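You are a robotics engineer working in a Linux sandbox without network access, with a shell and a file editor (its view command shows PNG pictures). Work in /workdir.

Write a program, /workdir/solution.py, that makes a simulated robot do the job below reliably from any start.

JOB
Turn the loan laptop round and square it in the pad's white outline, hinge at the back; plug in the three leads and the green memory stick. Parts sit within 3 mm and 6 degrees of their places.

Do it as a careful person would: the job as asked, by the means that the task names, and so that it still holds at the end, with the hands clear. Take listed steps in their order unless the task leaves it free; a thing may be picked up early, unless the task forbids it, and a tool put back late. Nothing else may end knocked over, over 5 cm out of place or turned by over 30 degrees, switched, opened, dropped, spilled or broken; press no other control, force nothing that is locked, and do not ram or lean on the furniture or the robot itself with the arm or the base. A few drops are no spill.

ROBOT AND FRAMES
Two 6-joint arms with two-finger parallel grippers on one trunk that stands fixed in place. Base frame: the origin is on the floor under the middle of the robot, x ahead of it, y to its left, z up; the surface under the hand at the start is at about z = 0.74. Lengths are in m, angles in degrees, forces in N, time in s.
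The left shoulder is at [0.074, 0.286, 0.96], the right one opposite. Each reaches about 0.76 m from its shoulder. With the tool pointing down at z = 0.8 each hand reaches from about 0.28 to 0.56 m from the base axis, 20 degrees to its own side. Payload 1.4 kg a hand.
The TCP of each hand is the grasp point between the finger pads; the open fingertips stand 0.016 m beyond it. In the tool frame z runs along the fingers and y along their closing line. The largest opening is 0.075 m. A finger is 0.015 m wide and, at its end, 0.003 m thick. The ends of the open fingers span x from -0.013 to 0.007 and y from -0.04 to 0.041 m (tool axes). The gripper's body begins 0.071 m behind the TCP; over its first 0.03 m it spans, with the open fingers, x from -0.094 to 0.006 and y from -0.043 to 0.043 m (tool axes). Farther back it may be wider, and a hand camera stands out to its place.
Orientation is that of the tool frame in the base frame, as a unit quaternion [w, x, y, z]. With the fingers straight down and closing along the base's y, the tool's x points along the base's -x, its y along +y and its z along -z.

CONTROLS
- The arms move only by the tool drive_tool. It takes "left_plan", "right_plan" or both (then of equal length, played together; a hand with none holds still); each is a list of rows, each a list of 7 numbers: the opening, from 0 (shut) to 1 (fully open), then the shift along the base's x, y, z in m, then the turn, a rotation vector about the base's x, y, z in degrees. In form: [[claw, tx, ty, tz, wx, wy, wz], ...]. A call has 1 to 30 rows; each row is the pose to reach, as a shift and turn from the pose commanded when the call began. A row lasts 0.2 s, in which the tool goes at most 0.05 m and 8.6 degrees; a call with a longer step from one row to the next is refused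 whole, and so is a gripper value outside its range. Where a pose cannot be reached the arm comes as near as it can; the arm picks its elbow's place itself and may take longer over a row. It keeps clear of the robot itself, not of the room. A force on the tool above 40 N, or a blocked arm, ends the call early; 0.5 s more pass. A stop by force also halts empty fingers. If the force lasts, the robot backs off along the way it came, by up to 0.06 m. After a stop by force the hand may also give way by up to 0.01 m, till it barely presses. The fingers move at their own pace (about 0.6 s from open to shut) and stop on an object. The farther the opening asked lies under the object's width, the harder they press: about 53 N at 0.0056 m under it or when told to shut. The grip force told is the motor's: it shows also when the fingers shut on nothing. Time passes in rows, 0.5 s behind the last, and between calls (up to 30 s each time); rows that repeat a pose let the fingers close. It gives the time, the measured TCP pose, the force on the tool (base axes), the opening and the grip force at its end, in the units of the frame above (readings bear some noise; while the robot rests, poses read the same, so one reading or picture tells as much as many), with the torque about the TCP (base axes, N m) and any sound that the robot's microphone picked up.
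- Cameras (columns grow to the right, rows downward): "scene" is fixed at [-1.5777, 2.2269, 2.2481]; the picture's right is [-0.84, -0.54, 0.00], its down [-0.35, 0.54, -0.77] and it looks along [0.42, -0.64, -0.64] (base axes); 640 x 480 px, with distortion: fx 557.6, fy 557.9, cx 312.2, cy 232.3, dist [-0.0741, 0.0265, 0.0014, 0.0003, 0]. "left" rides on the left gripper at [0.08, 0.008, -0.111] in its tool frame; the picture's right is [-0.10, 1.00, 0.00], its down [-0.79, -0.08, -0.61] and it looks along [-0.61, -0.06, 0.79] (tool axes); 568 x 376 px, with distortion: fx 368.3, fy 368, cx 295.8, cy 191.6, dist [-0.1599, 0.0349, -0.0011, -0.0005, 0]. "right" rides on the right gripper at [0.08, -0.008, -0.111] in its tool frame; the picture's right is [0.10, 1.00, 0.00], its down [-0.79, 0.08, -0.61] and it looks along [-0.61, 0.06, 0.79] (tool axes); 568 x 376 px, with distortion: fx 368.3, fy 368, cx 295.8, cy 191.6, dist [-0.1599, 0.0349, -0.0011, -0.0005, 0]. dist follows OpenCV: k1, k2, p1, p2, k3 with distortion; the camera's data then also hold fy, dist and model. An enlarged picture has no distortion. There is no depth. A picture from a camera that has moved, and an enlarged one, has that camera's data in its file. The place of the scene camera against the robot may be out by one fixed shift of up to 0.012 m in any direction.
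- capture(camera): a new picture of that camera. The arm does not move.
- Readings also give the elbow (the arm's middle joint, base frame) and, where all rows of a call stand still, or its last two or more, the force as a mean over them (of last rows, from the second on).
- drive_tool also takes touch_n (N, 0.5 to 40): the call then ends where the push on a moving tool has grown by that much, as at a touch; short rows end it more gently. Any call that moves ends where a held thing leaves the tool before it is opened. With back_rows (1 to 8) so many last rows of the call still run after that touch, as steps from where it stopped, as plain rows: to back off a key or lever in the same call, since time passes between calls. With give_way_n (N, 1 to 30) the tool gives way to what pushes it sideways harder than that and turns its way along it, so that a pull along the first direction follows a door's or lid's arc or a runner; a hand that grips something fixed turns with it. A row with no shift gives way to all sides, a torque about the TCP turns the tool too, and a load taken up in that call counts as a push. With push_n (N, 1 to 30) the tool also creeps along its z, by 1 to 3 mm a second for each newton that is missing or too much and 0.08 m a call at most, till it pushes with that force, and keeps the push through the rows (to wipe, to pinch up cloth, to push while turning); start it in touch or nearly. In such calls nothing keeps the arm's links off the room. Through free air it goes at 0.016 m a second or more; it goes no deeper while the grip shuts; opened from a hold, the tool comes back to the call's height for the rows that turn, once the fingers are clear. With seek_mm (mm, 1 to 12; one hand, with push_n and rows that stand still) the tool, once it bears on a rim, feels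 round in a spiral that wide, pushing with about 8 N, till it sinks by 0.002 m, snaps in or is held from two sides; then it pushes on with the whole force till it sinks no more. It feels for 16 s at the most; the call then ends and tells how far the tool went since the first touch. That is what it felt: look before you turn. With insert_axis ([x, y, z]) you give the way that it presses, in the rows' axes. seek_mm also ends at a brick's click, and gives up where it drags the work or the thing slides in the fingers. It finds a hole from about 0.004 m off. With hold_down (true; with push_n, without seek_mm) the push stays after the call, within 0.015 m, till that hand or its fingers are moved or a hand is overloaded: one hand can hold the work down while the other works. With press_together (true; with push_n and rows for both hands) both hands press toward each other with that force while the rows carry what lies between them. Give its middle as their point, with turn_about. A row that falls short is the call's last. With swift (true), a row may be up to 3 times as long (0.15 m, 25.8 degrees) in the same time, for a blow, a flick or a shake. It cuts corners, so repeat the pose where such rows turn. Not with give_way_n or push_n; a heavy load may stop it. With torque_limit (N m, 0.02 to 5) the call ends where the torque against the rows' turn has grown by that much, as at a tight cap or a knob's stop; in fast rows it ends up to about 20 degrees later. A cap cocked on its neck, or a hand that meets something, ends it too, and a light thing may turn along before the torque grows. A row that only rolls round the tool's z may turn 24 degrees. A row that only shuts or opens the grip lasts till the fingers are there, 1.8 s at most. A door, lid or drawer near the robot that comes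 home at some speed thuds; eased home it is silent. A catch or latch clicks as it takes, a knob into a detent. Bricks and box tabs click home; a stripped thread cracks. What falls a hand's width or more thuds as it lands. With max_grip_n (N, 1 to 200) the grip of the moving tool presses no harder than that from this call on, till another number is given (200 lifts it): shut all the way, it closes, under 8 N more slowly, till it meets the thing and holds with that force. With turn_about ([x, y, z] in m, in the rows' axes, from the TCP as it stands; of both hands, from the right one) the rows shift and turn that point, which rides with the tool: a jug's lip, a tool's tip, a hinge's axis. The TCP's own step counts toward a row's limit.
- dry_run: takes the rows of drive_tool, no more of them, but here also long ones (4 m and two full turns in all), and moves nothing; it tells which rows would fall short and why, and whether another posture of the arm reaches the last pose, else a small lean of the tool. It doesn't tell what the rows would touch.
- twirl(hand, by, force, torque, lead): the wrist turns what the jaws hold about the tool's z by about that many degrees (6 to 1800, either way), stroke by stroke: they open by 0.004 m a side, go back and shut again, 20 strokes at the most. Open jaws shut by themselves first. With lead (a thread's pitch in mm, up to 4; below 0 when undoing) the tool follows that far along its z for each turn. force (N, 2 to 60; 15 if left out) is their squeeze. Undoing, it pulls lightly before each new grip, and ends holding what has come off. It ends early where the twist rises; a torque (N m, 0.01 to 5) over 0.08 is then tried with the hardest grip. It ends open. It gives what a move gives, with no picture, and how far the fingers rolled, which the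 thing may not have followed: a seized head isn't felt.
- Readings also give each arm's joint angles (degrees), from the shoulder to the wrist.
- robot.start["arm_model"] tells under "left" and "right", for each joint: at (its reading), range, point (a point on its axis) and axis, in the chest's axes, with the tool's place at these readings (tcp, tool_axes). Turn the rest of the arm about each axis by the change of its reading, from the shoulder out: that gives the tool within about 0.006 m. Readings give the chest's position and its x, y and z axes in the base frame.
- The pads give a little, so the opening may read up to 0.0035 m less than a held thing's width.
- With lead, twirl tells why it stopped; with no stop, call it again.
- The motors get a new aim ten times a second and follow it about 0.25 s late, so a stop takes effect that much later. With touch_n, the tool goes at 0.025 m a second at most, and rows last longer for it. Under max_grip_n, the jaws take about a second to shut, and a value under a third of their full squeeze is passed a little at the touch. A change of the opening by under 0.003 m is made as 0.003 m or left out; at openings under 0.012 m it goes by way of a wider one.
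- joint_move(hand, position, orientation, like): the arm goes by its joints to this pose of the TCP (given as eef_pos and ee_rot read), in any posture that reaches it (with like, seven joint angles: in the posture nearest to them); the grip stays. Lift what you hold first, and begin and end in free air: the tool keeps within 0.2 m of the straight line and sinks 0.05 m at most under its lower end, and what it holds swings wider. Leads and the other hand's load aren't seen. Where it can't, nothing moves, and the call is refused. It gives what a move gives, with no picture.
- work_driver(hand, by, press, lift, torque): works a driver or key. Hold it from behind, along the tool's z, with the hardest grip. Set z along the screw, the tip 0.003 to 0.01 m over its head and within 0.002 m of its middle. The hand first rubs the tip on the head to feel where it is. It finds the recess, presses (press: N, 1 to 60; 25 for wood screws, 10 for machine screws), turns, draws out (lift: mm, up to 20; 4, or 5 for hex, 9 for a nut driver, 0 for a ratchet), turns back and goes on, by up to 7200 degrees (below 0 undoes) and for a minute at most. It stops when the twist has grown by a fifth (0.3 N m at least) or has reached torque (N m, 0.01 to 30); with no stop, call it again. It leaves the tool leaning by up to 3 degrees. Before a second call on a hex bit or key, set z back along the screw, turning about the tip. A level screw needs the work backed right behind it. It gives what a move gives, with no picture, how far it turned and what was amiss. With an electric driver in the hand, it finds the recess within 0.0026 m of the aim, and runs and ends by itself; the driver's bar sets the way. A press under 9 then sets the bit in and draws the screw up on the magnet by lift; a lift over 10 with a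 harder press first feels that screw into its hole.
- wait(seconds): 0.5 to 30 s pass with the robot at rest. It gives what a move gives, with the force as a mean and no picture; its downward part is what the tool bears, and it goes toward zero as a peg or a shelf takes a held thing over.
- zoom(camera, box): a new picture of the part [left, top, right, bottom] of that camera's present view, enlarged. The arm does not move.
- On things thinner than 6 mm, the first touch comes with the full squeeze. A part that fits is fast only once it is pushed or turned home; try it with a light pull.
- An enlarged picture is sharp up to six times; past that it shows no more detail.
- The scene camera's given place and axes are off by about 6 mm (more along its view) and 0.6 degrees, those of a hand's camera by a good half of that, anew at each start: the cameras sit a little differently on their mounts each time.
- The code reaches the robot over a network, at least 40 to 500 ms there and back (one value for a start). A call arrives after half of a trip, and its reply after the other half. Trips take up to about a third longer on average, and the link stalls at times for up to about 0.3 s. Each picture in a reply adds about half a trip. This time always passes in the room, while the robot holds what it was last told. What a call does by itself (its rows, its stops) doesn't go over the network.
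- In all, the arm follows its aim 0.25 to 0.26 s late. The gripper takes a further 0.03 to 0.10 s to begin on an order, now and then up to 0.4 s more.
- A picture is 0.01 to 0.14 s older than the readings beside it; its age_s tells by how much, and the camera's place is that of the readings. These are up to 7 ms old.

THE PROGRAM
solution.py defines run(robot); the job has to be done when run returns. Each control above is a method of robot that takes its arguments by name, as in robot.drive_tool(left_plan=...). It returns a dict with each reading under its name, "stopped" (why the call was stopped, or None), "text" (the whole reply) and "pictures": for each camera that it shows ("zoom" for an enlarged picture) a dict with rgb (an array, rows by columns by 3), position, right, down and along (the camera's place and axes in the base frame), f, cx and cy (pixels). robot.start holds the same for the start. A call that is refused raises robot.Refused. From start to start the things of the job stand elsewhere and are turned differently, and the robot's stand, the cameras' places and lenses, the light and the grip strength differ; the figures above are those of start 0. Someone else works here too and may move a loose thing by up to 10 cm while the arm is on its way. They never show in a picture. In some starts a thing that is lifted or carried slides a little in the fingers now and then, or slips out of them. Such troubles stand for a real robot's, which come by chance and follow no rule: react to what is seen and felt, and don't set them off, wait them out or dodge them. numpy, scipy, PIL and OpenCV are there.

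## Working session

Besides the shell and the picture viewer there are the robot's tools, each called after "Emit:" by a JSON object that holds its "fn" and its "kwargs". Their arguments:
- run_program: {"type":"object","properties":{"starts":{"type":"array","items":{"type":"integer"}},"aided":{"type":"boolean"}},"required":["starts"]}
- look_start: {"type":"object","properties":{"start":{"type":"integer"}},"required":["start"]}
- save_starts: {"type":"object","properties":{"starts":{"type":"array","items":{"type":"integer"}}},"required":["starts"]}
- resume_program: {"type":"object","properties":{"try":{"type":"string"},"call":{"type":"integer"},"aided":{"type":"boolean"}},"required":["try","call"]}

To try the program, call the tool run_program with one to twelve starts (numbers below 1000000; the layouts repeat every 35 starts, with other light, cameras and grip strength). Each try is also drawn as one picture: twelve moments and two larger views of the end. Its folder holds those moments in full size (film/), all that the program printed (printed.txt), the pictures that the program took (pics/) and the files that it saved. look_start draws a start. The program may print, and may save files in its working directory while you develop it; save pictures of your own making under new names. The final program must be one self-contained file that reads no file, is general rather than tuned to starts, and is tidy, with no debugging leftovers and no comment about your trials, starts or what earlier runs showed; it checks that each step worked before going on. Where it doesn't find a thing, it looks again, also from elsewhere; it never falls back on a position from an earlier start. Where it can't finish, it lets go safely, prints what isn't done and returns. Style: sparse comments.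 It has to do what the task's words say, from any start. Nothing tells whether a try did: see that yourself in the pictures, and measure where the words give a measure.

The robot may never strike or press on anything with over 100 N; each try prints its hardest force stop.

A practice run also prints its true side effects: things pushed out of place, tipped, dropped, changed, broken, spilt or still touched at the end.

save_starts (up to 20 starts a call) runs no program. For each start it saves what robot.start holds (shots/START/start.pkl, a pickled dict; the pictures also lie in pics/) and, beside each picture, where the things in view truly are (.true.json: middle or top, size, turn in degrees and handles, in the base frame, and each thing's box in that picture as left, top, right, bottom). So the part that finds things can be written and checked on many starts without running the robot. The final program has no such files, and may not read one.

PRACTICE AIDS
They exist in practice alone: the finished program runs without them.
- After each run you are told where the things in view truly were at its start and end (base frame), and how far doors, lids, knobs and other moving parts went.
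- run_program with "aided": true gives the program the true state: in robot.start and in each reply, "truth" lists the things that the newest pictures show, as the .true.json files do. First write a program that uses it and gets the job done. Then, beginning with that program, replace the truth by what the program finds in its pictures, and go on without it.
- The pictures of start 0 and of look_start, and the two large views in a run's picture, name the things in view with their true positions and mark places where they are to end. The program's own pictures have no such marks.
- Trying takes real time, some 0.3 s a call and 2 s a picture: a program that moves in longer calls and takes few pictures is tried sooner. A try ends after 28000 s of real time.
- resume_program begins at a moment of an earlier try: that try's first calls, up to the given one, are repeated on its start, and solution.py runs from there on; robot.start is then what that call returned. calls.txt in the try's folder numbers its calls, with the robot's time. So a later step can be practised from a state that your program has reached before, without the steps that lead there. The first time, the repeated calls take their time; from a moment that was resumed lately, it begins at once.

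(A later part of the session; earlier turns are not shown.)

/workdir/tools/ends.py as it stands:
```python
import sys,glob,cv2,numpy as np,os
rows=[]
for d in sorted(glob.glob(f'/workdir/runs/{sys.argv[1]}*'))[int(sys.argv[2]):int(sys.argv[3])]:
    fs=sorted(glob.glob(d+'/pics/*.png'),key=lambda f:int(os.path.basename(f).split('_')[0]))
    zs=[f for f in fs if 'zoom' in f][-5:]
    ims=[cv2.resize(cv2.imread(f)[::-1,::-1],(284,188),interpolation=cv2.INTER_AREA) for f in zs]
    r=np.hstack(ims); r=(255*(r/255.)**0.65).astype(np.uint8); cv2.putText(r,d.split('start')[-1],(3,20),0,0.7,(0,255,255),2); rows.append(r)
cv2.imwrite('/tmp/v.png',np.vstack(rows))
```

Emit:
{"fn": "run_program", "kwargs": {"starts": [436,437,438,439,440,441,442,443,444,445,446,447]}}

```text
start 436: the program ran to its end; ended at 548 s after 333 calls; force stops 0; side effects: none; picture: runs/070_start436/film.png
truly, at the start (base frame, m): loan laptop middle [0.38, 0.125, 0.751], turned 157.0 degrees; black power plug middle [0.519, -0.174, 0.746], turned -7.0 degrees; yellow network plug middle [0.44, -0.224, 0.746], turned -3.0 degrees; white screen plug middle [0.372, -0.25, 0.745], turned 4.0 degrees; loan laptop lid middle [0.38, 0.126, 0.764], turned to -0.0 degrees (shut 0.0, open 110.0); yellow network lead middle [0.548, -0.326, 0.743]; white screen lead middle [0.507, -0.386, 0.743]; black power lead middle [0.585, -0.253, 0.743]; loan desk leaflet middle [0.728, 0.244, 0.873], turned -89.0 degrees
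truly, at the end (base frame, m): loan laptop middle [0.369, 0.096, 0.751], turned -90.0 degrees; black power plug middle [0.454, -0.081, 0.752], turned 4.0 degrees; yellow network plug middle [0.401, -0.079, 0.752], turned 2.0 degrees; white screen plug middle [0.349, -0.083, 0.752], turned 1.0 degrees; green memory stick middle [0.297, -0.084, 0.752], turned 0.0 degrees; white screen lead middle [0.486, -0.278, 0.744]; yellow network lead middle [0.529, -0.229, 0.744]; loan laptop lid middle [0.368, 0.096, 0.764], turned to -0.0 degrees (shut 0.0, open 110.0)
truly, parts that move: loan laptop lid turns from 0 (shut) to 110 (open) degrees: -0 at the start, -0 to -0 on the way, -0 at the end

start 437: the program ran to its end; ended at 517 s after 351 calls; force stops 0; side effects: none; picture: runs/070_start437/film.png
truly, at the start (base frame, m): loan laptop middle [0.445, 0.339, 0.751], turned 71.0 degrees; black power plug middle [0.572, -0.086, 0.746], turned 8.0 degrees; yellow network plug middle [0.447, -0.109, 0.746], turned 0.0 degrees; white screen plug middle [0.369, -0.129, 0.745], turned 7.0 degrees; green memory stick middle [0.314, -0.15, 0.745], turned -25.0 degrees; loan laptop lid middle [0.446, 0.338, 0.764], turned to -0.0 degrees (shut 0.0, open 110.0); white screen lead middle [0.538, -0.266, 0.743]; yellow network lead middle [0.582, -0.21, 0.743]; black power lead middle [0.642, -0.161, 0.743]
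truly, at the end (base frame, m): loan laptop middle [0.42, 0.195, 0.751], turned -90.0 degrees; yellow network plug middle [0.451, 0.02, 0.752], turned 1.0 degrees; white screen plug middle [0.399, 0.016, 0.752], turned 0.0 degrees; green memory stick middle [0.347, 0.015, 0.752], turned 0.0 degrees; loan laptop lid middle [0.419, 0.195, 0.764], turned to -0.0 degrees (shut 0.0, open 110.0); white screen lead middle [0.538, -0.18, 0.743]
truly, parts that move: loan laptop lid turns from 0 (shut) to 110 (open) degrees: -0 at the start, -0 to -0 on the way, -0 at the end

start 438: the program ran to its end; ended at 465 s after 326 calls; force stops 0; side effects: none; picture: runs/070_start438/film.png
truly, at the start (base frame, m): loan laptop middle [0.415, 0.28, 0.751], turned -95.0 degrees; black power plug middle [0.493, -0.189, 0.746], turned -2.0 degrees; yellow network plug middle [0.422, -0.13, 0.746], turned 0.0 degrees; white screen plug middle [0.349, -0.139, 0.745], turned 7.0 degrees; white screen lead middle [0.495, -0.3, 0.743]; loan laptop lid middle [0.414, 0.281, 0.764], turned to -0.0 degrees (shut 0.0, open 110.0); yellow network lead middle [0.537, -0.251, 0.743]; black power lead middle [0.586, -0.23, 0.743]
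truly, at the end (base frame, m): loan laptop middle [0.37, 0.145, 0.751], turned -90.0 degrees; black power plug middle [0.453, -0.032, 0.752], turned 3.0 degrees; yellow network plug middle [0.4, -0.03, 0.752], turned 1.0 degrees; white screen plug middle [0.348, -0.033, 0.752], turned 0.0 degrees; green memory stick middle [0.296, -0.034, 0.752], turned 0.0 degrees; loan laptop lid middle [0.369, 0.145, 0.764], turned to -0.0 degrees (shut 0.0, open 110.0); white screen lead middle [0.487, -0.229, 0.744]; yellow network lead middle [0.529, -0.18, 0.744]
truly, parts that move: loan laptop lid turns from 0 (shut) to 110 (open) degrees: -0 at the start, -0 to -0 on the way, -0 at the end

start 439: the program ran to its end; ended at 427 s after 318 calls; force stops 0; side effects: none; picture: runs/070_start439/film.png
truly, at the start (base frame, m): loan laptop middle [0.478, 0.242, 0.751], turned -153.0 degrees; black power plug middle [0.625, -0.232, 0.746], turned 7.0 degrees; yellow network plug middle [0.527, -0.235, 0.746], turned 0.0 degrees; white screen plug middle [0.462, -0.191, 0.745], turned 2.0 degrees; green memory stick middle [0.329, -0.175, 0.745], turned -1.0 degrees; loan laptop lid middle [0.478, 0.243, 0.764], turned to -0.0 degrees (shut 0.0, open 110.0); white screen lead middle [0.597, -0.352, 0.743]; yellow network lead middle [0.645, -0.33, 0.743]; black power lead middle [0.701, -0.283, 0.743]
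truly, at the end (base frame, m): loan laptop middle [0.471, 0.095, 0.751], turned -90.0 degrees; black power plug middle [0.554, -0.082, 0.752], turned 3.0 degrees; yellow network plug middle [0.501, -0.08, 0.752], turned 1.0 degrees; white screen plug middle [0.449, -0.084, 0.752], turned 0.0 degrees; green memory stick middle [0.397, -0.084, 0.752], turned 0.0 degrees; white screen lead middle [0.587, -0.279, 0.744]; loan laptop lid middle [0.47, 0.095, 0.764], turned to -0.0 degrees (shut 0.0, open 110.0)
truly, parts that move: loan laptop lid turns from 0 (shut) to 110 (open) degrees: -0 at the start, -0 to -0 on the way, -0 at the end

start 440: the program ran to its end; ended at 492 s after 337 calls; force stops 0; side effects: none; picture: runs/070_start440/film.png
truly, at the start (base frame, m): loan laptop middle [0.414, 0.198, 0.751], turned 135.0 degrees; black power plug middle [0.567, -0.177, 0.746], turned -7.0 degrees; yellow network plug middle [0.429, -0.158, 0.746], turned -6.0 degrees; white screen plug middle [0.381, -0.197, 0.745], turned 6.0 degrees; green memory stick middle [0.287, -0.197, 0.745], turned 23.0 degrees; loan laptop lid middle [0.415, 0.198, 0.764], turned to -0.0 degrees (shut 0.0, open 110.0); white screen lead middle [0.541, -0.327, 0.743]; yellow network lead middle [0.575, -0.253, 0.743]
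truly, at the end (base frame, m): loan laptop middle [0.42, 0.145, 0.751], turned -90.0 degrees; black power plug middle [0.504, -0.032, 0.752], turned 4.0 degrees; yellow network plug middle [0.451, -0.03, 0.752], turned 0.0 degrees; white screen plug middle [0.399, -0.034, 0.752], turned 0.0 degrees; green memory stick middle [0.347, -0.035, 0.752], turned 0.0 degrees; loan laptop lid middle [0.419, 0.145, 0.764], turned to -0.0 degrees (shut 0.0, open 110.0); white screen lead middle [0.536, -0.228, 0.744]
truly, parts that move: loan laptop lid turns from 0 (shut) to 110 (open) degrees: -0 at the start, -0 to -0 on the way, -0 at the end

start 441: the program ran to its end; ended at 463 s after 328 calls; force stops 0; side effects: none; picture: runs/070_start441/film.png
truly, at the start (base frame, m): loan laptop middle [0.401, 0.43, 0.751], turned -161.0 degrees; black power plug middle [0.556, -0.078, 0.746], turned 4.0 degrees; yellow network plug middle [0.43, -0.073, 0.746], turned 6.0 degrees; white screen plug middle [0.373, -0.097, 0.745], turned 3.0 degrees; green memory stick middle [0.291, -0.052, 0.745], turned -17.0 degrees; loan laptop lid middle [0.401, 0.431, 0.764], turned to -0.0 degrees (shut 0.0, open 110.0); white screen lead middle [0.539, -0.225, 0.743]; yellow network lead middle [0.579, -0.164, 0.743]; black power lead middle [0.642, -0.128, 0.743]
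truly, at the end (base frame, m): loan laptop middle [0.421, 0.245, 0.751], turned -90.0 degrees; black power plug middle [0.505, 0.068, 0.752], turned 3.0 degrees; yellow network plug middle [0.452, 0.07, 0.752], turned 1.0 degrees; white screen plug middle [0.4, 0.066, 0.752], turned 0.0 degrees; green memory stick middle [0.348, 0.065, 0.752], turned 0.0 degrees; loan laptop lid middle [0.42, 0.245, 0.764], turned to -0.0 degrees (shut 0.0, open 110.0)
truly, parts that move: loan laptop lid turns from 0 (shut) to 110 (open) degrees: -0 at the start, -0 to -0 on the way, -0 at the end

start 442: the program ran to its end; ended at 463 s after 333 calls; force stops 0; side effects: none; picture: runs/070_start442/film.png
truly, at the start (base frame, m): loan laptop middle [0.408, 0.212, 0.751], turned -166.0 degrees; black power plug middle [0.456, -0.172, 0.746], turned 2.0 degrees; yellow network plug middle [0.388, -0.192, 0.746], turned -7.0 degrees; white screen plug middle [0.345, -0.129, 0.745], turned 8.0 degrees; green memory stick middle [0.301, -0.22, 0.745], turned -28.0 degrees; white screen lead middle [0.494, -0.293, 0.743]; loan laptop lid middle [0.408, 0.213, 0.764], turned to -0.0 degrees (shut 0.0, open 110.0); yellow network lead middle [0.529, -0.27, 0.743]; black power lead middle [0.572, -0.214, 0.743]
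truly, at the end (base frame, m): loan laptop middle [0.369, 0.145, 0.751], turned -90.0 degrees; black power plug middle [0.453, -0.032, 0.752], turned 2.0 degrees; yellow network plug middle [0.4, -0.03, 0.752], turned 0.0 degrees; white screen plug middle [0.349, -0.034, 0.752], turned 0.0 degrees; green memory stick middle [0.297, -0.035, 0.752], turned 0.0 degrees; loan laptop lid middle [0.368, 0.145, 0.764], turned to -0.0 degrees (shut 0.0, open 110.0); white screen lead middle [0.488, -0.23, 0.744]; yellow network lead middle [0.53, -0.181, 0.744]
truly, parts that move: loan laptop lid turns from 0 (shut) to 110 (open) degrees: -0 at the start, -0 to -0 on the way, -0 at the end

start 443: the program ran to its end; ended at 581 s after 346 calls; force stops 0; side effects: none; picture: runs/070_start443/film.png
truly, at the start (base frame, m): loan laptop middle [0.361, 0.09, 0.751], turned 62.0 degrees; black power plug middle [0.492, -0.237, 0.746], turned -1.0 degrees; yellow network plug middle [0.396, -0.212, 0.746], turned 4.0 degrees; white screen plug middle [0.328, -0.208, 0.745], turned -5.0 degrees; green memory stick middle [0.236, -0.18, 0.745], turned -35.0 degrees; loan laptop lid middle [0.362, 0.089, 0.764], turned to -0.0 degrees (shut 0.0, open 110.0); white screen lead middle [0.485, -0.353, 0.743]; yellow network lead middle [0.534, -0.313, 0.743]; black power lead middle [0.586, -0.279, 0.743]
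truly, at the end (base frame, m): loan laptop middle [0.37, 0.095, 0.751], turned -90.0 degrees; yellow network plug middle [0.401, -0.08, 0.752], turned 1.0 degrees; white screen plug middle [0.348, -0.083, 0.752], turned 0.0 degrees; green memory stick middle [0.296, -0.084, 0.752], turned 0.0 degrees; white screen lead middle [0.489, -0.28, 0.743]; loan laptop lid middle [0.369, 0.095, 0.764], turned to -0.0 degrees (shut 0.0, open 110.0); yellow network lead middle [0.529, -0.23, 0.744]
truly, parts that move: loan laptop lid turns from 0 (shut) to 110 (open) degrees: -0 at the start, -0 to -0 on the way, -0 at the end

start 444: the program ran to its end; ended at 417 s after 335 calls; force stops 0; side effects: none; picture: runs/070_start444/film.png
truly, at the start (base frame, m): loan laptop middle [0.418, 0.39, 0.751], turned -53.0 degrees; black power plug middle [0.462, -0.092, 0.746], turned -3.0 degrees; yellow network plug middle [0.419, -0.052, 0.746], turned -4.0 degrees; white screen plug middle [0.335, -0.035, 0.745], turned 8.0 degrees; loan laptop lid middle [0.417, 0.389, 0.764], turned to -0.0 degrees (shut 0.0, open 110.0); white screen lead middle [0.492, -0.195, 0.743]; yellow network lead middle [0.538, -0.161, 0.743]; loan desk leaflet middle [0.732, 0.357, 0.873], turned -91.0 degrees
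truly, at the end (base frame, m): loan laptop middle [0.37, 0.245, 0.751], turned -90.0 degrees; black power plug middle [0.453, 0.068, 0.752], turned 2.0 degrees; yellow network plug middle [0.401, 0.07, 0.752], turned 1.0 degrees; white screen plug middle [0.349, 0.066, 0.752], turned 1.0 degrees; green memory stick middle [0.297, 0.065, 0.751], turned 0.0 degrees; loan laptop lid middle [0.369, 0.245, 0.764], turned to -0.0 degrees (shut 0.0, open 110.0); white screen lead middle [0.489, -0.13, 0.743]
truly, parts that move: loan laptop lid turns from 0 (shut) to 110 (open) degrees: -0 at the start, -0 to -0 on the way, -0 at the end

start 445: the program ran to its end; ended at 719 s after 448 calls; force stops 0; side effects: none; picture: runs/070_start445/film.png
truly, at the start (base frame, m): loan laptop middle [0.553, 0.108, 0.751], turned -174.0 degrees; black power plug middle [0.606, -0.157, 0.746], turned 0.0 degrees; yellow network plug middle [0.569, -0.157, 0.746], turned 5.0 degrees; white screen plug middle [0.501, -0.176, 0.745], turned 4.0 degrees; green memory stick middle [0.411, -0.185, 0.745], turned -16.0 degrees; loan laptop lid middle [0.553, 0.109, 0.764], turned to -0.0 degrees (shut 0.0, open 110.0)
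truly, at the end (base frame, m): loan laptop middle [0.52, 0.145, 0.751], turned -90.0 degrees; black power plug middle [0.604, -0.032, 0.752], turned 2.0 degrees; yellow network plug middle [0.551, -0.03, 0.752], turned 2.0 degrees; white screen plug middle [0.499, -0.034, 0.752], turned 0.0 degrees; green memory stick middle [0.447, -0.035, 0.751], turned 0.0 degrees; loan laptop lid middle [0.519, 0.145, 0.764], turned to -0.0 degrees (shut 0.0, open 110.0)
truly, parts that move: loan laptop lid turns from 0 (shut) to 110 (open) degrees: -0 at the start, -0 to -0 on the way, -0 at the end

start 446: the program ran to its end; ended at 467 s after 322 calls; force stops 0; side effects: none; picture: runs/070_start446/film.png
truly, at the start (base frame, m): loan laptop middle [0.321, 0.32, 0.751], turned -38.0 degrees; black power plug middle [0.415, -0.174, 0.746], turned 5.0 degrees; yellow network plug middle [0.338, -0.189, 0.746], turned -5.0 degrees; white screen plug middle [0.282, -0.135, 0.745], turned -8.0 degrees; green memory stick middle [0.253, -0.203, 0.745], turned 6.0 degrees; white screen lead middle [0.433, -0.29, 0.743]; yellow network lead middle [0.479, -0.27, 0.743]; black power lead middle [0.526, -0.218, 0.743]; loan laptop lid middle [0.32, 0.319, 0.764], turned to -0.0 degrees (shut 0.0, open 110.0)
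truly, at the end (base frame, m): loan laptop middle [0.32, 0.145, 0.751], turned -90.0 degrees; black power plug middle [0.403, -0.032, 0.752], turned 3.0 degrees; yellow network plug middle [0.35, -0.03, 0.752], turned 0.0 degrees; white screen plug middle [0.298, -0.034, 0.752], turned 0.0 degrees; green memory stick middle [0.246, -0.034, 0.751], turned 0.0 degrees; white screen lead middle [0.439, -0.23, 0.744]; loan laptop lid middle [0.319, 0.145, 0.764], turned to -0.0 degrees (shut 0.0, open 110.0); yellow network lead middle [0.479, -0.181, 0.744]; black power lead middle [0.521, -0.135, 0.745]
truly, parts that move: loan laptop lid turns from 0 (shut) to 110 (open) degrees: -0 at the start, -0 to -0 on the way, -0 at the end

start 447: the program ran to its end; ended at 668 s after 389 calls; force stops 0; side effects: none; picture: runs/070_start447/film.png
truly, at the start (base frame, m): loan laptop middle [0.492, 0.151, 0.751], turned 90.0 degrees; black power plug middle [0.617, -0.129, 0.746], turned -2.0 degrees; yellow network plug middle [0.483, -0.189, 0.746], turned -4.0 degrees; white screen plug middle [0.448, -0.15, 0.745], turned 1.0 degrees; green memory stick middle [0.411, -0.148, 0.745], turned 4.0 degrees; loan laptop lid middle [0.493, 0.151, 0.764], turned to -0.0 degrees (shut 0.0, open 110.0); white screen lead middle [0.594, -0.305, 0.743]
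truly, at the end (base frame, m): loan laptop middle [0.471, 0.146, 0.751], turned -90.0 degrees; white screen plug middle [0.449, -0.033, 0.752], turned 0.0 degrees; green memory stick middle [0.397, -0.033, 0.752], turned 0.0 degrees; loan laptop lid middle [0.47, 0.146, 0.764], turned to -0.0 degrees (shut 0.0, open 110.0); white screen lead middle [0.588, -0.229, 0.744]
truly, parts that move: loan laptop lid turns from 0 (shut) to 110 (open) degrees: -0 at the start, -0 to -0 on the way, -0 at the end
```

```bash
cd /workdir && python3 tools/ends.py 070 0 12 && python3 -c "
import cv2,numpy as np
a=cv2.imread('/tmp/v.png'); h=a.shape[0]//2; cv2.imwrite('/tmp/v.png',cv2.resize(np.hstack([a[:h],a[h:]]),None,fx=.62,fy=.62,interpolation=cv2.INTER_AREA))"; cat runs/070*/printed.txt
```

```text
(no output)
```

View /tmp/v.png

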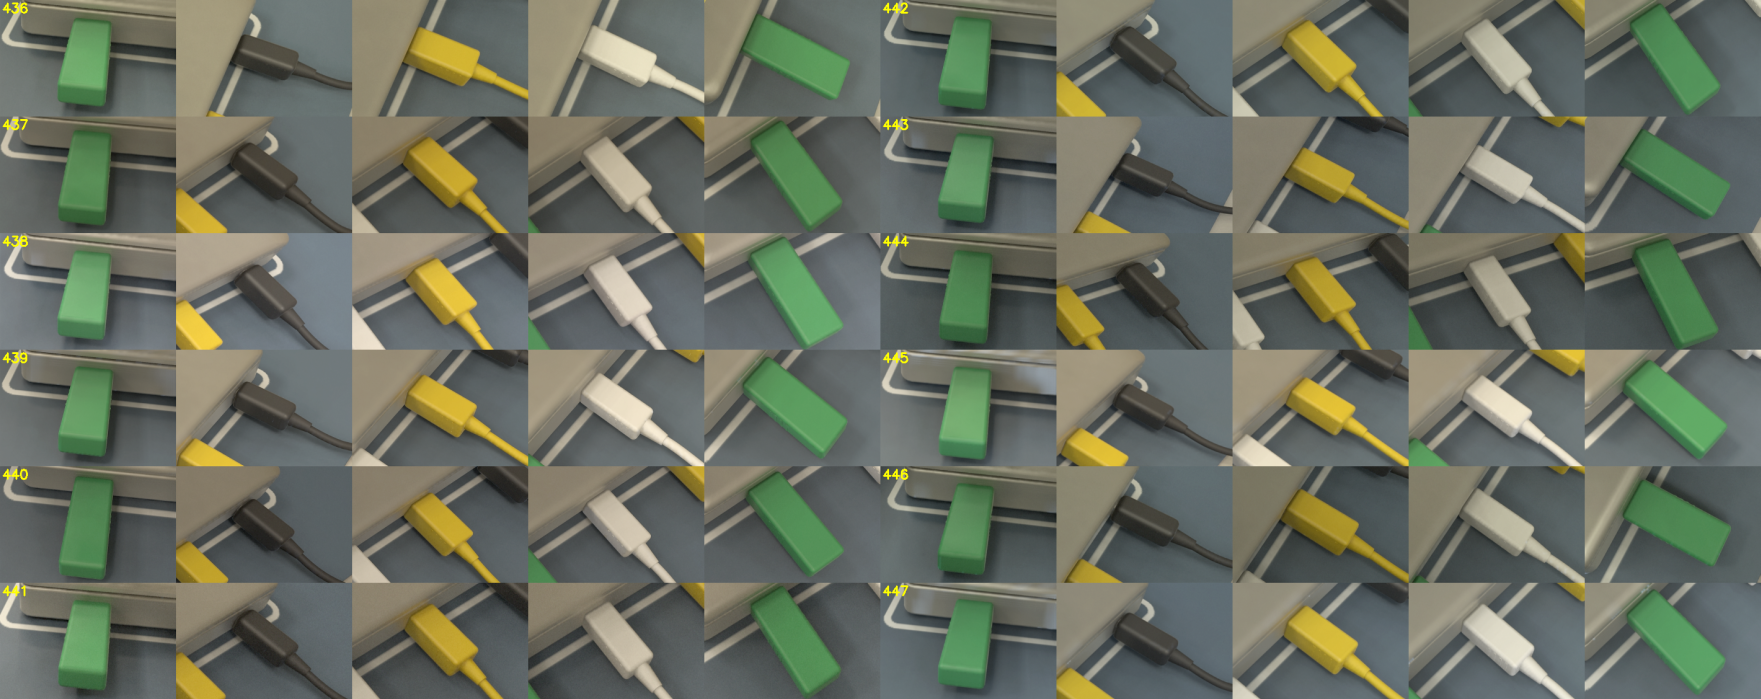

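Emit:
{"fn": "run_program", "kwargs": {"starts": [448,449,450,451,452,453,454,455,456,457,458]}}

```text
start 448: the program ran to its end; ended at 674 s after 421 calls; force stops 0; side effects: none; picture: runs/071_start448/film.png
truly, at the start (base frame, m): loan laptop middle [0.449, 0.44, 0.751], turned -65.0 degrees; black power plug middle [0.505, -0.078, 0.746], turned -7.0 degrees; yellow network plug middle [0.468, -0.054, 0.746], turned -4.0 degrees; white screen plug middle [0.405, -0.043, 0.745], turned 7.0 degrees; green memory stick middle [0.266, -0.069, 0.745], turned 9.0 degrees; white screen lead middle [0.546, -0.203, 0.743]; loan laptop lid middle [0.448, 0.44, 0.764], turned to -0.0 degrees (shut 0.0, open 110.0); yellow network lead middle [0.588, -0.162, 0.743]; chair base leaflet middle [0.779, -0.61, 0.873], turned -90.0 degrees
truly, at the end (base frame, m): loan laptop middle [0.421, 0.245, 0.751], turned -90.0 degrees; black power plug middle [0.503, 0.068, 0.752], turned 1.0 degrees; yellow network plug middle [0.451, 0.07, 0.752], turned 1.0 degrees; white screen plug middle [0.398, 0.067, 0.752], turned 0.0 degrees; green memory stick middle [0.346, 0.066, 0.752], turned 0.0 degrees; loan laptop lid middle [0.419, 0.245, 0.764], turned to -0.0 degrees (shut 0.0, open 110.0)
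truly, parts that move: loan laptop lid turns from 0 (shut) to 110 (open) degrees: -0 at the start, -0 to -0 on the way, -0 at the end

start 449: the program ran to its end; ended at 470 s after 352 calls; force stops 0; side effects: none; picture: runs/071_start449/film.png
truly, at the start (base frame, m): loan laptop middle [0.491, 0.219, 0.751], turned 173.0 degrees; black power plug middle [0.565, -0.156, 0.746], turned 0.0 degrees; yellow network plug middle [0.506, -0.169, 0.746], turned 5.0 degrees; white screen plug middle [0.47, -0.184, 0.745], turned 1.0 degrees; green memory stick middle [0.41, -0.142, 0.745], turned -8.0 degrees; loan laptop lid middle [0.492, 0.221, 0.764], turned to -0.0 degrees (shut 0.0, open 110.0); white screen lead middle [0.602, -0.327, 0.743]; yellow network lead middle [0.638, -0.269, 0.743]; black power lead middle [0.673, -0.209, 0.743]
truly, at the end (base frame, m): loan laptop middle [0.469, 0.146, 0.751], turned -90.0 degrees; black power plug middle [0.554, -0.031, 0.752], turned 3.0 degrees; yellow network plug middle [0.501, -0.029, 0.752], turned 1.0 degrees; white screen plug middle [0.449, -0.033, 0.752], turned 0.0 degrees; green memory stick middle [0.397, -0.034, 0.752], turned 0.0 degrees; loan laptop lid middle [0.468, 0.146, 0.764], turned to -0.0 degrees (shut 0.0, open 110.0)
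truly, parts that move: loan laptop lid turns from 0 (shut) to 110 (open) degrees: -0 at the start, -0 to -0 on the way, -0 at the end

start 450: the program ran to its end; ended at 439 s after 331 calls; force stops 0; side effects: none; picture: runs/071_start450/film.png
truly, at the start (base frame, m): loan laptop middle [0.419, 0.202, 0.751], turned -10.0 degrees; black power plug middle [0.489, -0.143, 0.746], turned -7.0 degrees; yellow network plug middle [0.426, -0.146, 0.746], turned -2.0 degrees; white screen plug middle [0.335, -0.14, 0.745], turned 2.0 degrees; green memory stick middle [0.265, -0.168, 0.745], turned -24.0 degrees; loan laptop lid middle [0.419, 0.2, 0.764], turned to -0.0 degrees (shut 0.0, open 110.0); white screen lead middle [0.491, -0.273, 0.743]; yellow network lead middle [0.545, -0.234, 0.743]; black power lead middle [0.583, -0.18, 0.743]
truly, at the end (base frame, m): loan laptop middle [0.369, 0.195, 0.751], turned -90.0 degrees; yellow network plug middle [0.4, 0.02, 0.752], turned 1.0 degrees; white screen plug middle [0.347, 0.017, 0.752], turned 0.0 degrees; green memory stick middle [0.296, 0.016, 0.752], turned 0.0 degrees; loan laptop lid middle [0.368, 0.195, 0.764], turned to -0.0 degrees (shut 0.0, open 110.0); white screen lead middle [0.486, -0.178, 0.744]
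truly, parts that move: loan laptop lid turns from 0 (shut) to 110 (open) degrees: -0 at the start, -0 to -0 on the way, -0 at the end

start 451: the program ran to its end; ended at 430 s after 312 calls; force stops 0; side effects: none; picture: runs/071_start451/film.png
truly, at the start (base frame, m): loan laptop middle [0.396, 0.148, 0.751], turned 130.0 degrees; black power plug middle [0.507, -0.164, 0.746], turned 5.0 degrees; yellow network plug middle [0.401, -0.133, 0.746], turned -8.0 degrees; white screen plug middle [0.342, -0.134, 0.745], turned 3.0 degrees; loan laptop lid middle [0.397, 0.149, 0.764], turned to -0.0 degrees (shut 0.0, open 110.0); yellow network lead middle [0.528, -0.245, 0.743]; white screen lead middle [0.492, -0.296, 0.743]; black power lead middle [0.59, -0.222, 0.743]
truly, at the end (base frame, m): loan laptop middle [0.369, 0.144, 0.751], turned -90.0 degrees; black power plug middle [0.452, -0.033, 0.752], turned 3.0 degrees; yellow network plug middle [0.399, -0.031, 0.752], turned 0.0 degrees; white screen plug middle [0.347, -0.034, 0.752], turned 0.0 degrees; green memory stick middle [0.295, -0.035, 0.752], turned 0.0 degrees; loan laptop lid middle [0.368, 0.144, 0.764], turned to -0.0 degrees (shut 0.0, open 110.0); white screen lead middle [0.488, -0.23, 0.744]; yellow network lead middle [0.529, -0.181, 0.744]
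truly, parts that move: loan laptop lid turns from 0 (shut) to 110 (open) degrees: -0 at the start, -0 to -0 on the way, -0 at the end

start 452: the program ran to its end; ended at 420 s after 309 calls; force stops 0; side effects: none; picture: runs/071_start452/film.png
truly, at the start (base frame, m): loan laptop middle [0.49, 0.337, 0.751], turned -89.0 degrees; black power plug middle [0.605, -0.101, 0.746], turned 3.0 degrees; yellow network plug middle [0.536, -0.096, 0.746], turned 8.0 degrees; white screen plug middle [0.449, -0.125, 0.745], turned 7.0 degrees; green memory stick middle [0.361, -0.13, 0.745], turned -33.0 degrees; loan laptop lid middle [0.489, 0.337, 0.764], turned to -0.0 degrees (shut 0.0, open 110.0); white screen lead middle [0.596, -0.269, 0.743]; yellow network lead middle [0.647, -0.213, 0.743]; black power lead middle [0.687, -0.166, 0.743]
truly, at the end (base frame, m): loan laptop middle [0.47, 0.195, 0.751], turned -90.0 degrees; black power plug middle [0.554, 0.019, 0.752], turned 4.0 degrees; yellow network plug middle [0.501, 0.02, 0.752], turned 2.0 degrees; white screen plug middle [0.449, 0.017, 0.752], turned 0.0 degrees; green memory stick middle [0.397, 0.016, 0.752], turned 0.0 degrees; loan laptop lid middle [0.469, 0.195, 0.764], turned to -0.0 degrees (shut 0.0, open 110.0)
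truly, parts that move: loan laptop lid turns from 0 (shut) to 110 (open) degrees: -0 at the start, -0 to -0 on the way, -0 at the end

start 453: the program ran to its end; ended at 580 s after 360 calls; force stops 0; side effects: none; picture: runs/071_start453/film.png
truly, at the start (base frame, m): loan laptop middle [0.447, 0.293, 0.751], turned 84.0 degrees; black power plug middle [0.504, -0.103, 0.746], turned 6.0 degrees; yellow network plug middle [0.432, -0.128, 0.746], turned -3.0 degrees; white screen plug middle [0.391, -0.108, 0.745], turned 4.0 degrees; green memory stick middle [0.353, -0.144, 0.745], turned 5.0 degrees; white screen lead middle [0.543, -0.259, 0.743]; yellow network lead middle [0.577, -0.213, 0.743]; black power lead middle [0.62, -0.155, 0.743]; loan laptop lid middle [0.448, 0.293, 0.764], turned to -0.0 degrees (shut 0.0, open 110.0)
truly, at the end (base frame, m): loan laptop middle [0.42, 0.195, 0.751], turned -90.0 degrees; black power plug middle [0.504, 0.018, 0.752], turned 3.0 degrees; yellow network plug middle [0.452, 0.02, 0.752], turned 0.0 degrees; white screen plug middle [0.399, 0.016, 0.752], turned 1.0 degrees; green memory stick middle [0.348, 0.015, 0.752], turned 1.0 degrees; loan laptop lid middle [0.419, 0.195, 0.764], turned to -0.0 degrees (shut 0.0, open 110.0); white screen lead middle [0.538, -0.18, 0.743]
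truly, parts that move: loan laptop lid turns from 0 (shut) to 110 (open) degrees: -0 at the start, -0 to -0 on the way, -0 at the end

start 454: the program ran to its end; ended at 487 s after 364 calls; force stops 0; side effects: none; picture: runs/071_start454/film.png
truly, at the start (base frame, m): loan laptop middle [0.45, 0.112, 0.751], turned -159.0 degrees; black power plug middle [0.531, -0.129, 0.746], turned 5.0 degrees; yellow network plug middle [0.478, -0.182, 0.746], turned 0.0 degrees; white screen plug middle [0.383, -0.13, 0.745], turned 1.0 degrees; green memory stick middle [0.304, -0.153, 0.745], turned 11.0 degrees; loan laptop lid middle [0.449, 0.113, 0.764], turned to -0.0 degrees (shut 0.0, open 110.0); white screen lead middle [0.538, -0.291, 0.743]; yellow network lead middle [0.595, -0.279, 0.743]; black power lead middle [0.627, -0.201, 0.743]
truly, at the end (base frame, m): loan laptop middle [0.419, 0.145, 0.751], turned -89.0 degrees; yellow network plug middle [0.45, -0.03, 0.752], turned 1.0 degrees; white screen plug middle [0.399, -0.033, 0.752], turned 1.0 degrees; green memory stick middle [0.347, -0.034, 0.752], turned 1.0 degrees; loan laptop lid middle [0.418, 0.145, 0.764], turned to -0.0 degrees (shut 0.0, open 110.0); white screen lead middle [0.539, -0.23, 0.744]
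truly, parts that move: loan laptop lid turns from 0 (shut) to 110 (open) degrees: -0 at the start, -0 to -0 on the way, -0 at the end

start 455: the program ran to its end; ended at 537 s after 378 calls; force stops 0; side effects: none; picture: runs/071_start455/film.png
truly, at the start (base frame, m): loan laptop middle [0.475, 0.093, 0.751], turned 67.0 degrees; black power plug middle [0.568, -0.19, 0.746], turned 2.0 degrees; yellow network plug middle [0.502, -0.153, 0.746], turned 6.0 degrees; white screen plug middle [0.408, -0.2, 0.745], turned 5.0 degrees; green memory stick middle [0.298, -0.21, 0.745], turned 7.0 degrees; loan laptop lid middle [0.476, 0.093, 0.764], turned to -0.0 degrees (shut 0.0, open 110.0); white screen lead middle [0.552, -0.334, 0.743]; yellow network lead middle [0.604, -0.27, 0.743]; black power lead middle [0.648, -0.235, 0.743]
truly, at the end (base frame, m): loan laptop middle [0.421, 0.144, 0.751], turned -90.0 degrees; white screen plug middle [0.398, -0.034, 0.752], turned 0.0 degrees; green memory stick middle [0.346, -0.035, 0.752], turned 0.0 degrees; loan laptop lid middle [0.42, 0.144, 0.764], turned to -0.0 degrees (shut 0.0, open 110.0); white screen lead middle [0.535, -0.228, 0.744]
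truly, parts that move: loan laptop lid turns from 0 (shut) to 110 (open) degrees: -0 at the start, -0 to -0 on the way, -0 at the end

start 456: the program ran to its end; ended at 416 s after 322 calls; force stops 0; side effects: none; picture: runs/071_start456/film.png
truly, at the start (base frame, m): loan laptop middle [0.41, 0.129, 0.751], turned 6.0 degrees; black power plug middle [0.472, -0.124, 0.746], turned 1.0 degrees; yellow network plug middle [0.382, -0.086, 0.746], turned -7.0 degrees; white screen plug middle [0.347, -0.09, 0.745], turned 1.0 degrees; loan laptop lid middle [0.41, 0.128, 0.764], turned to -0.0 degrees (shut 0.0, open 110.0); white screen lead middle [0.493, -0.25, 0.743]; yellow network lead middle [0.522, -0.189, 0.743]; black power lead middle [0.577, -0.169, 0.743]; loan desk leaflet middle [0.734, 0.32, 0.873], turned -90.0 degrees
truly, at the end (base frame, m): loan laptop middle [0.37, 0.195, 0.751], turned -90.0 degrees; black power plug middle [0.453, 0.018, 0.752], turned 3.0 degrees; yellow network plug middle [0.4, 0.02, 0.752], turned 0.0 degrees; white screen plug middle [0.348, 0.017, 0.752], turned 0.0 degrees; green memory stick middle [0.296, 0.016, 0.751], turned 0.0 degrees; loan laptop lid middle [0.369, 0.195, 0.764], turned to -0.0 degrees (shut 0.0, open 110.0); white screen lead middle [0.488, -0.179, 0.744]
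truly, parts that move: loan laptop lid turns from 0 (shut) to 110 (open) degrees: -0 at the start, -0 to -0 on the way, -0 at the end

start 457: the program ran to its end; ended at 412 s after 309 calls; force stops 0; side effects: none; picture: runs/071_start457/film.png
truly, at the start (base frame, m): loan laptop middle [0.384, 0.231, 0.751], turned -159.0 degrees; black power plug middle [0.467, -0.106, 0.746], turned -4.0 degrees; yellow network plug middle [0.429, -0.138, 0.746], turned 4.0 degrees; white screen plug middle [0.373, -0.143, 0.745], turned 6.0 degrees; green memory stick middle [0.309, -0.184, 0.745], turned -34.0 degrees; loan laptop lid middle [0.384, 0.232, 0.764], turned to -0.0 degrees (shut 0.0, open 110.0); white screen lead middle [0.508, -0.284, 0.743]; yellow network lead middle [0.549, -0.233, 0.743]; black power lead middle [0.572, -0.159, 0.743]
truly, at the end (base frame, m): loan laptop middle [0.37, 0.195, 0.751], turned -89.0 degrees; black power plug middle [0.455, 0.019, 0.752], turned 2.0 degrees; yellow network plug middle [0.403, 0.02, 0.752], turned 2.0 degrees; white screen plug middle [0.351, 0.017, 0.752], turned 1.0 degrees; green memory stick middle [0.299, 0.015, 0.752], turned 1.0 degrees; loan laptop lid middle [0.369, 0.195, 0.764], turned to -0.0 degrees (shut 0.0, open 110.0); white screen lead middle [0.486, -0.179, 0.744]
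truly, parts that move: loan laptop lid turns from 0 (shut) to 110 (open) degrees: -0 at the start, -0 to -0 on the way, -0 at the end

start 458: the program ran to its end; ended at 382 s after 295 calls; force stops 0; side effects: none; picture: runs/071_start458/film.png
truly, at the start (base frame, m): loan laptop middle [0.466, 0.186, 0.751], turned -132.0 degrees; black power plug middle [0.524, -0.237, 0.746], turned -6.0 degrees; yellow network plug middle [0.484, -0.297, 0.746], turned -8.0 degrees; white screen plug middle [0.38, -0.255, 0.745], turned -2.0 degrees; green memory stick middle [0.277, -0.262, 0.745], turned 4.0 degrees; loan laptop lid middle [0.465, 0.187, 0.764], turned to -0.0 degrees (shut 0.0, open 110.0); white screen lead middle [0.538, -0.404, 0.743]; yellow network lead middle [0.597, -0.386, 0.743]; black power lead middle [0.623, -0.301, 0.743]
truly, at the end (base frame, m): loan laptop middle [0.42, 0.044, 0.751], turned -90.0 degrees; white screen plug middle [0.398, -0.134, 0.752], turned 0.0 degrees; green memory stick middle [0.346, -0.135, 0.752], turned 0.0 degrees; white screen lead middle [0.539, -0.331, 0.744]; yellow network lead middle [0.579, -0.281, 0.744]
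truly, parts that move: loan laptop lid turns from 0 (shut) to 110 (open) degrees: -0 at the start, -0 to -0 on the way, -0 at the end
```

```bash
cd /workdir && python3 tools/ends.py 071 0 12 && python3 -c "
import cv2,numpy as np
a=cv2.imread('/tmp/v.png'); a=np.vstack([a,a[:188]*0]); h=a.shape[0]//2; cv2.imwrite('/tmp/v.png',cv2.resize(np.hstack([a[:h],a[h:]]),None,fx=.62,fy=.62,interpolation=cv2.INTER_AREA))"; cat runs/071*/printed.txt; echo "recoveries (dry_run directly followed by joint_move):"; for d in runs/068* runs/070* runs/071*; do n=$(awk 'p=="dry_run" && $4=="joint_move"{c++} {p=$4} END{print c+0}' $d/calls.txt); [ $n -gt 0 ] && echo $d $n; done; cmp solution.py runs/071_start458/solution.py && cmp solution.py runs/068_start424/solution.py && echo same
```

```text
recoveries (dry_run directly followed by joint_move):
runs/068_start432 2
same
```

View /tmp/v.png

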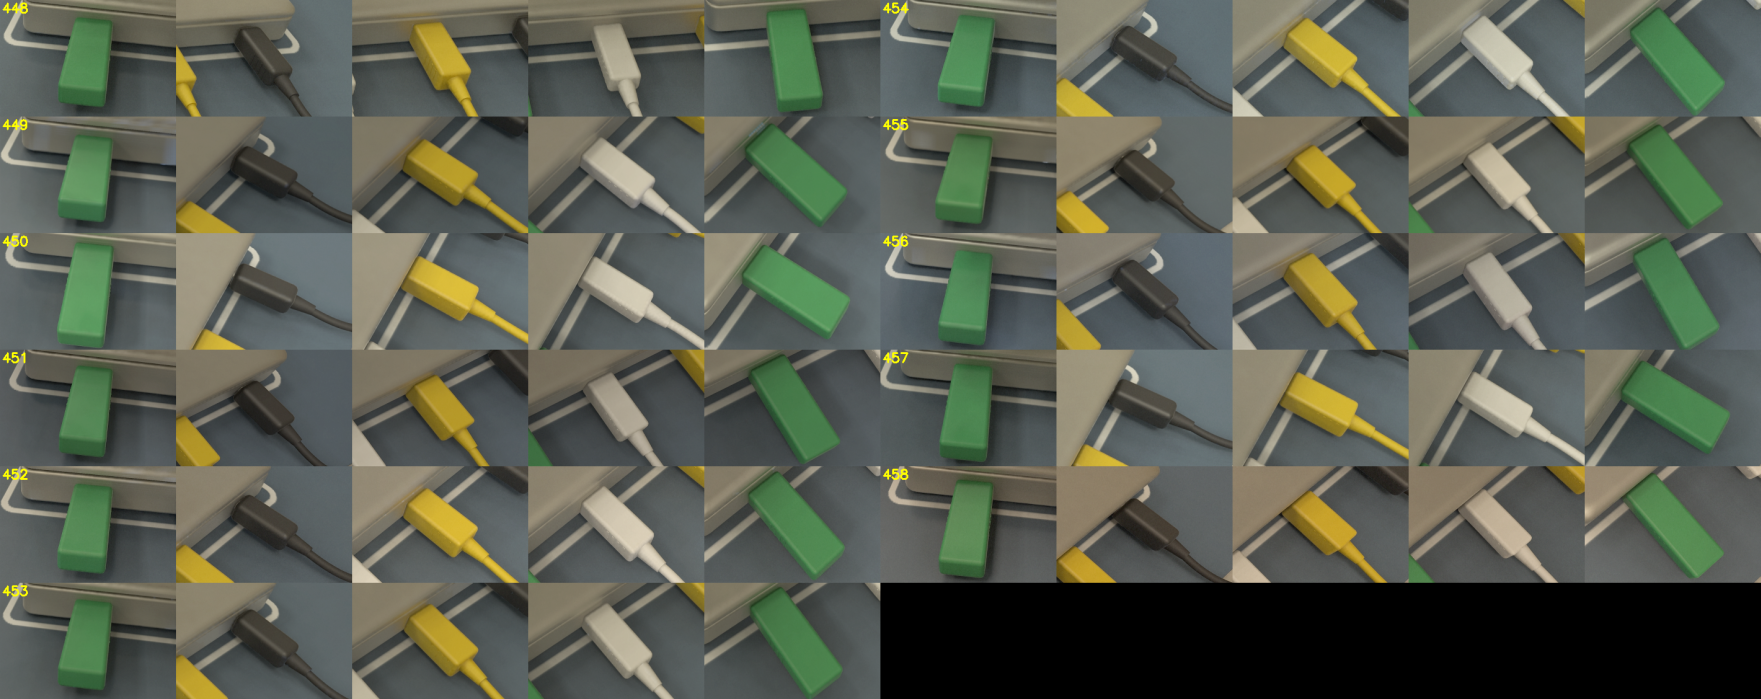

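View /workdir/runs/071_start455/film.png

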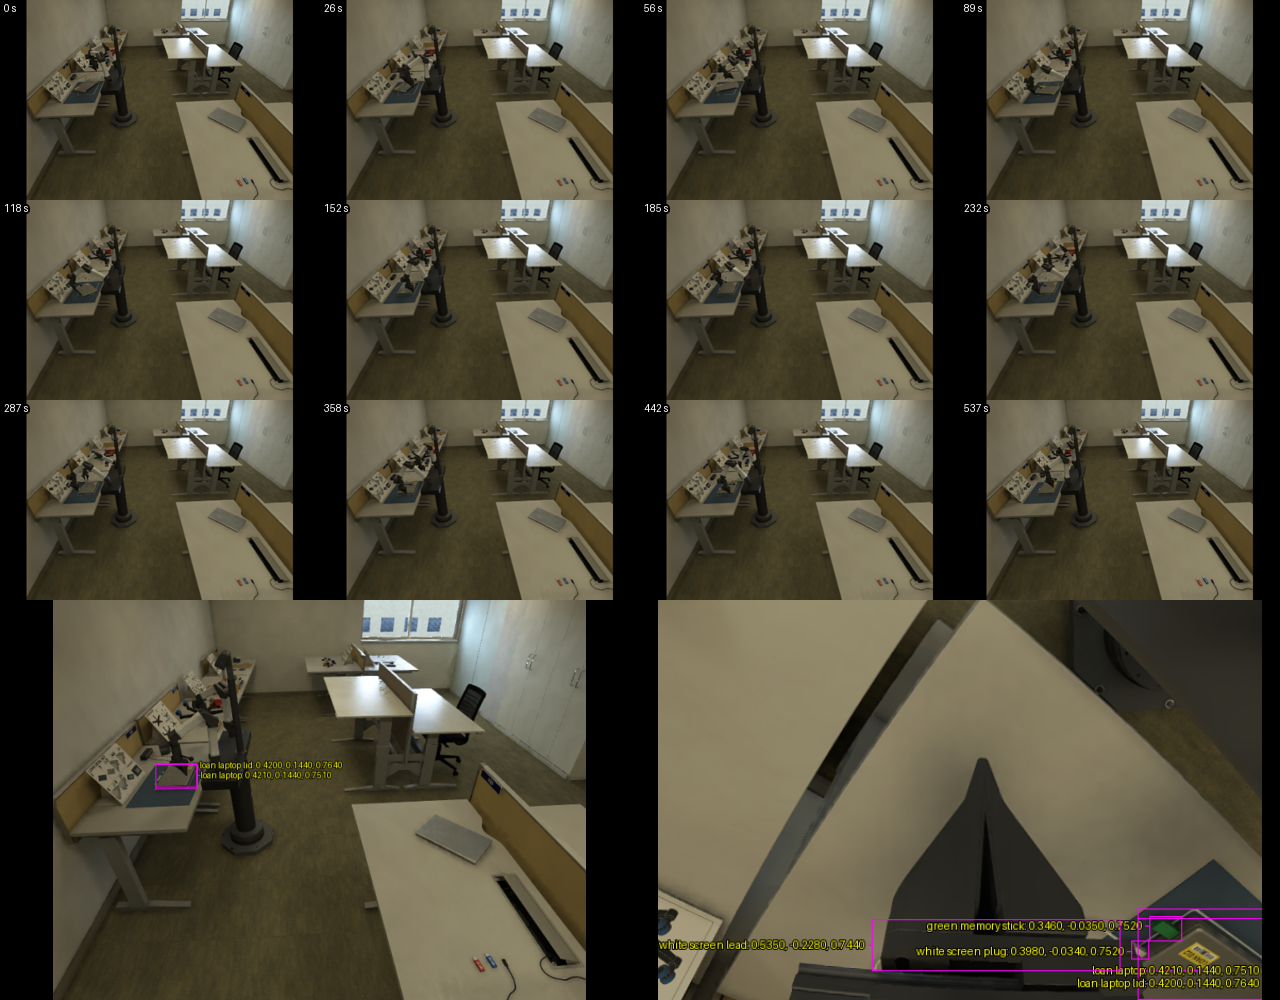

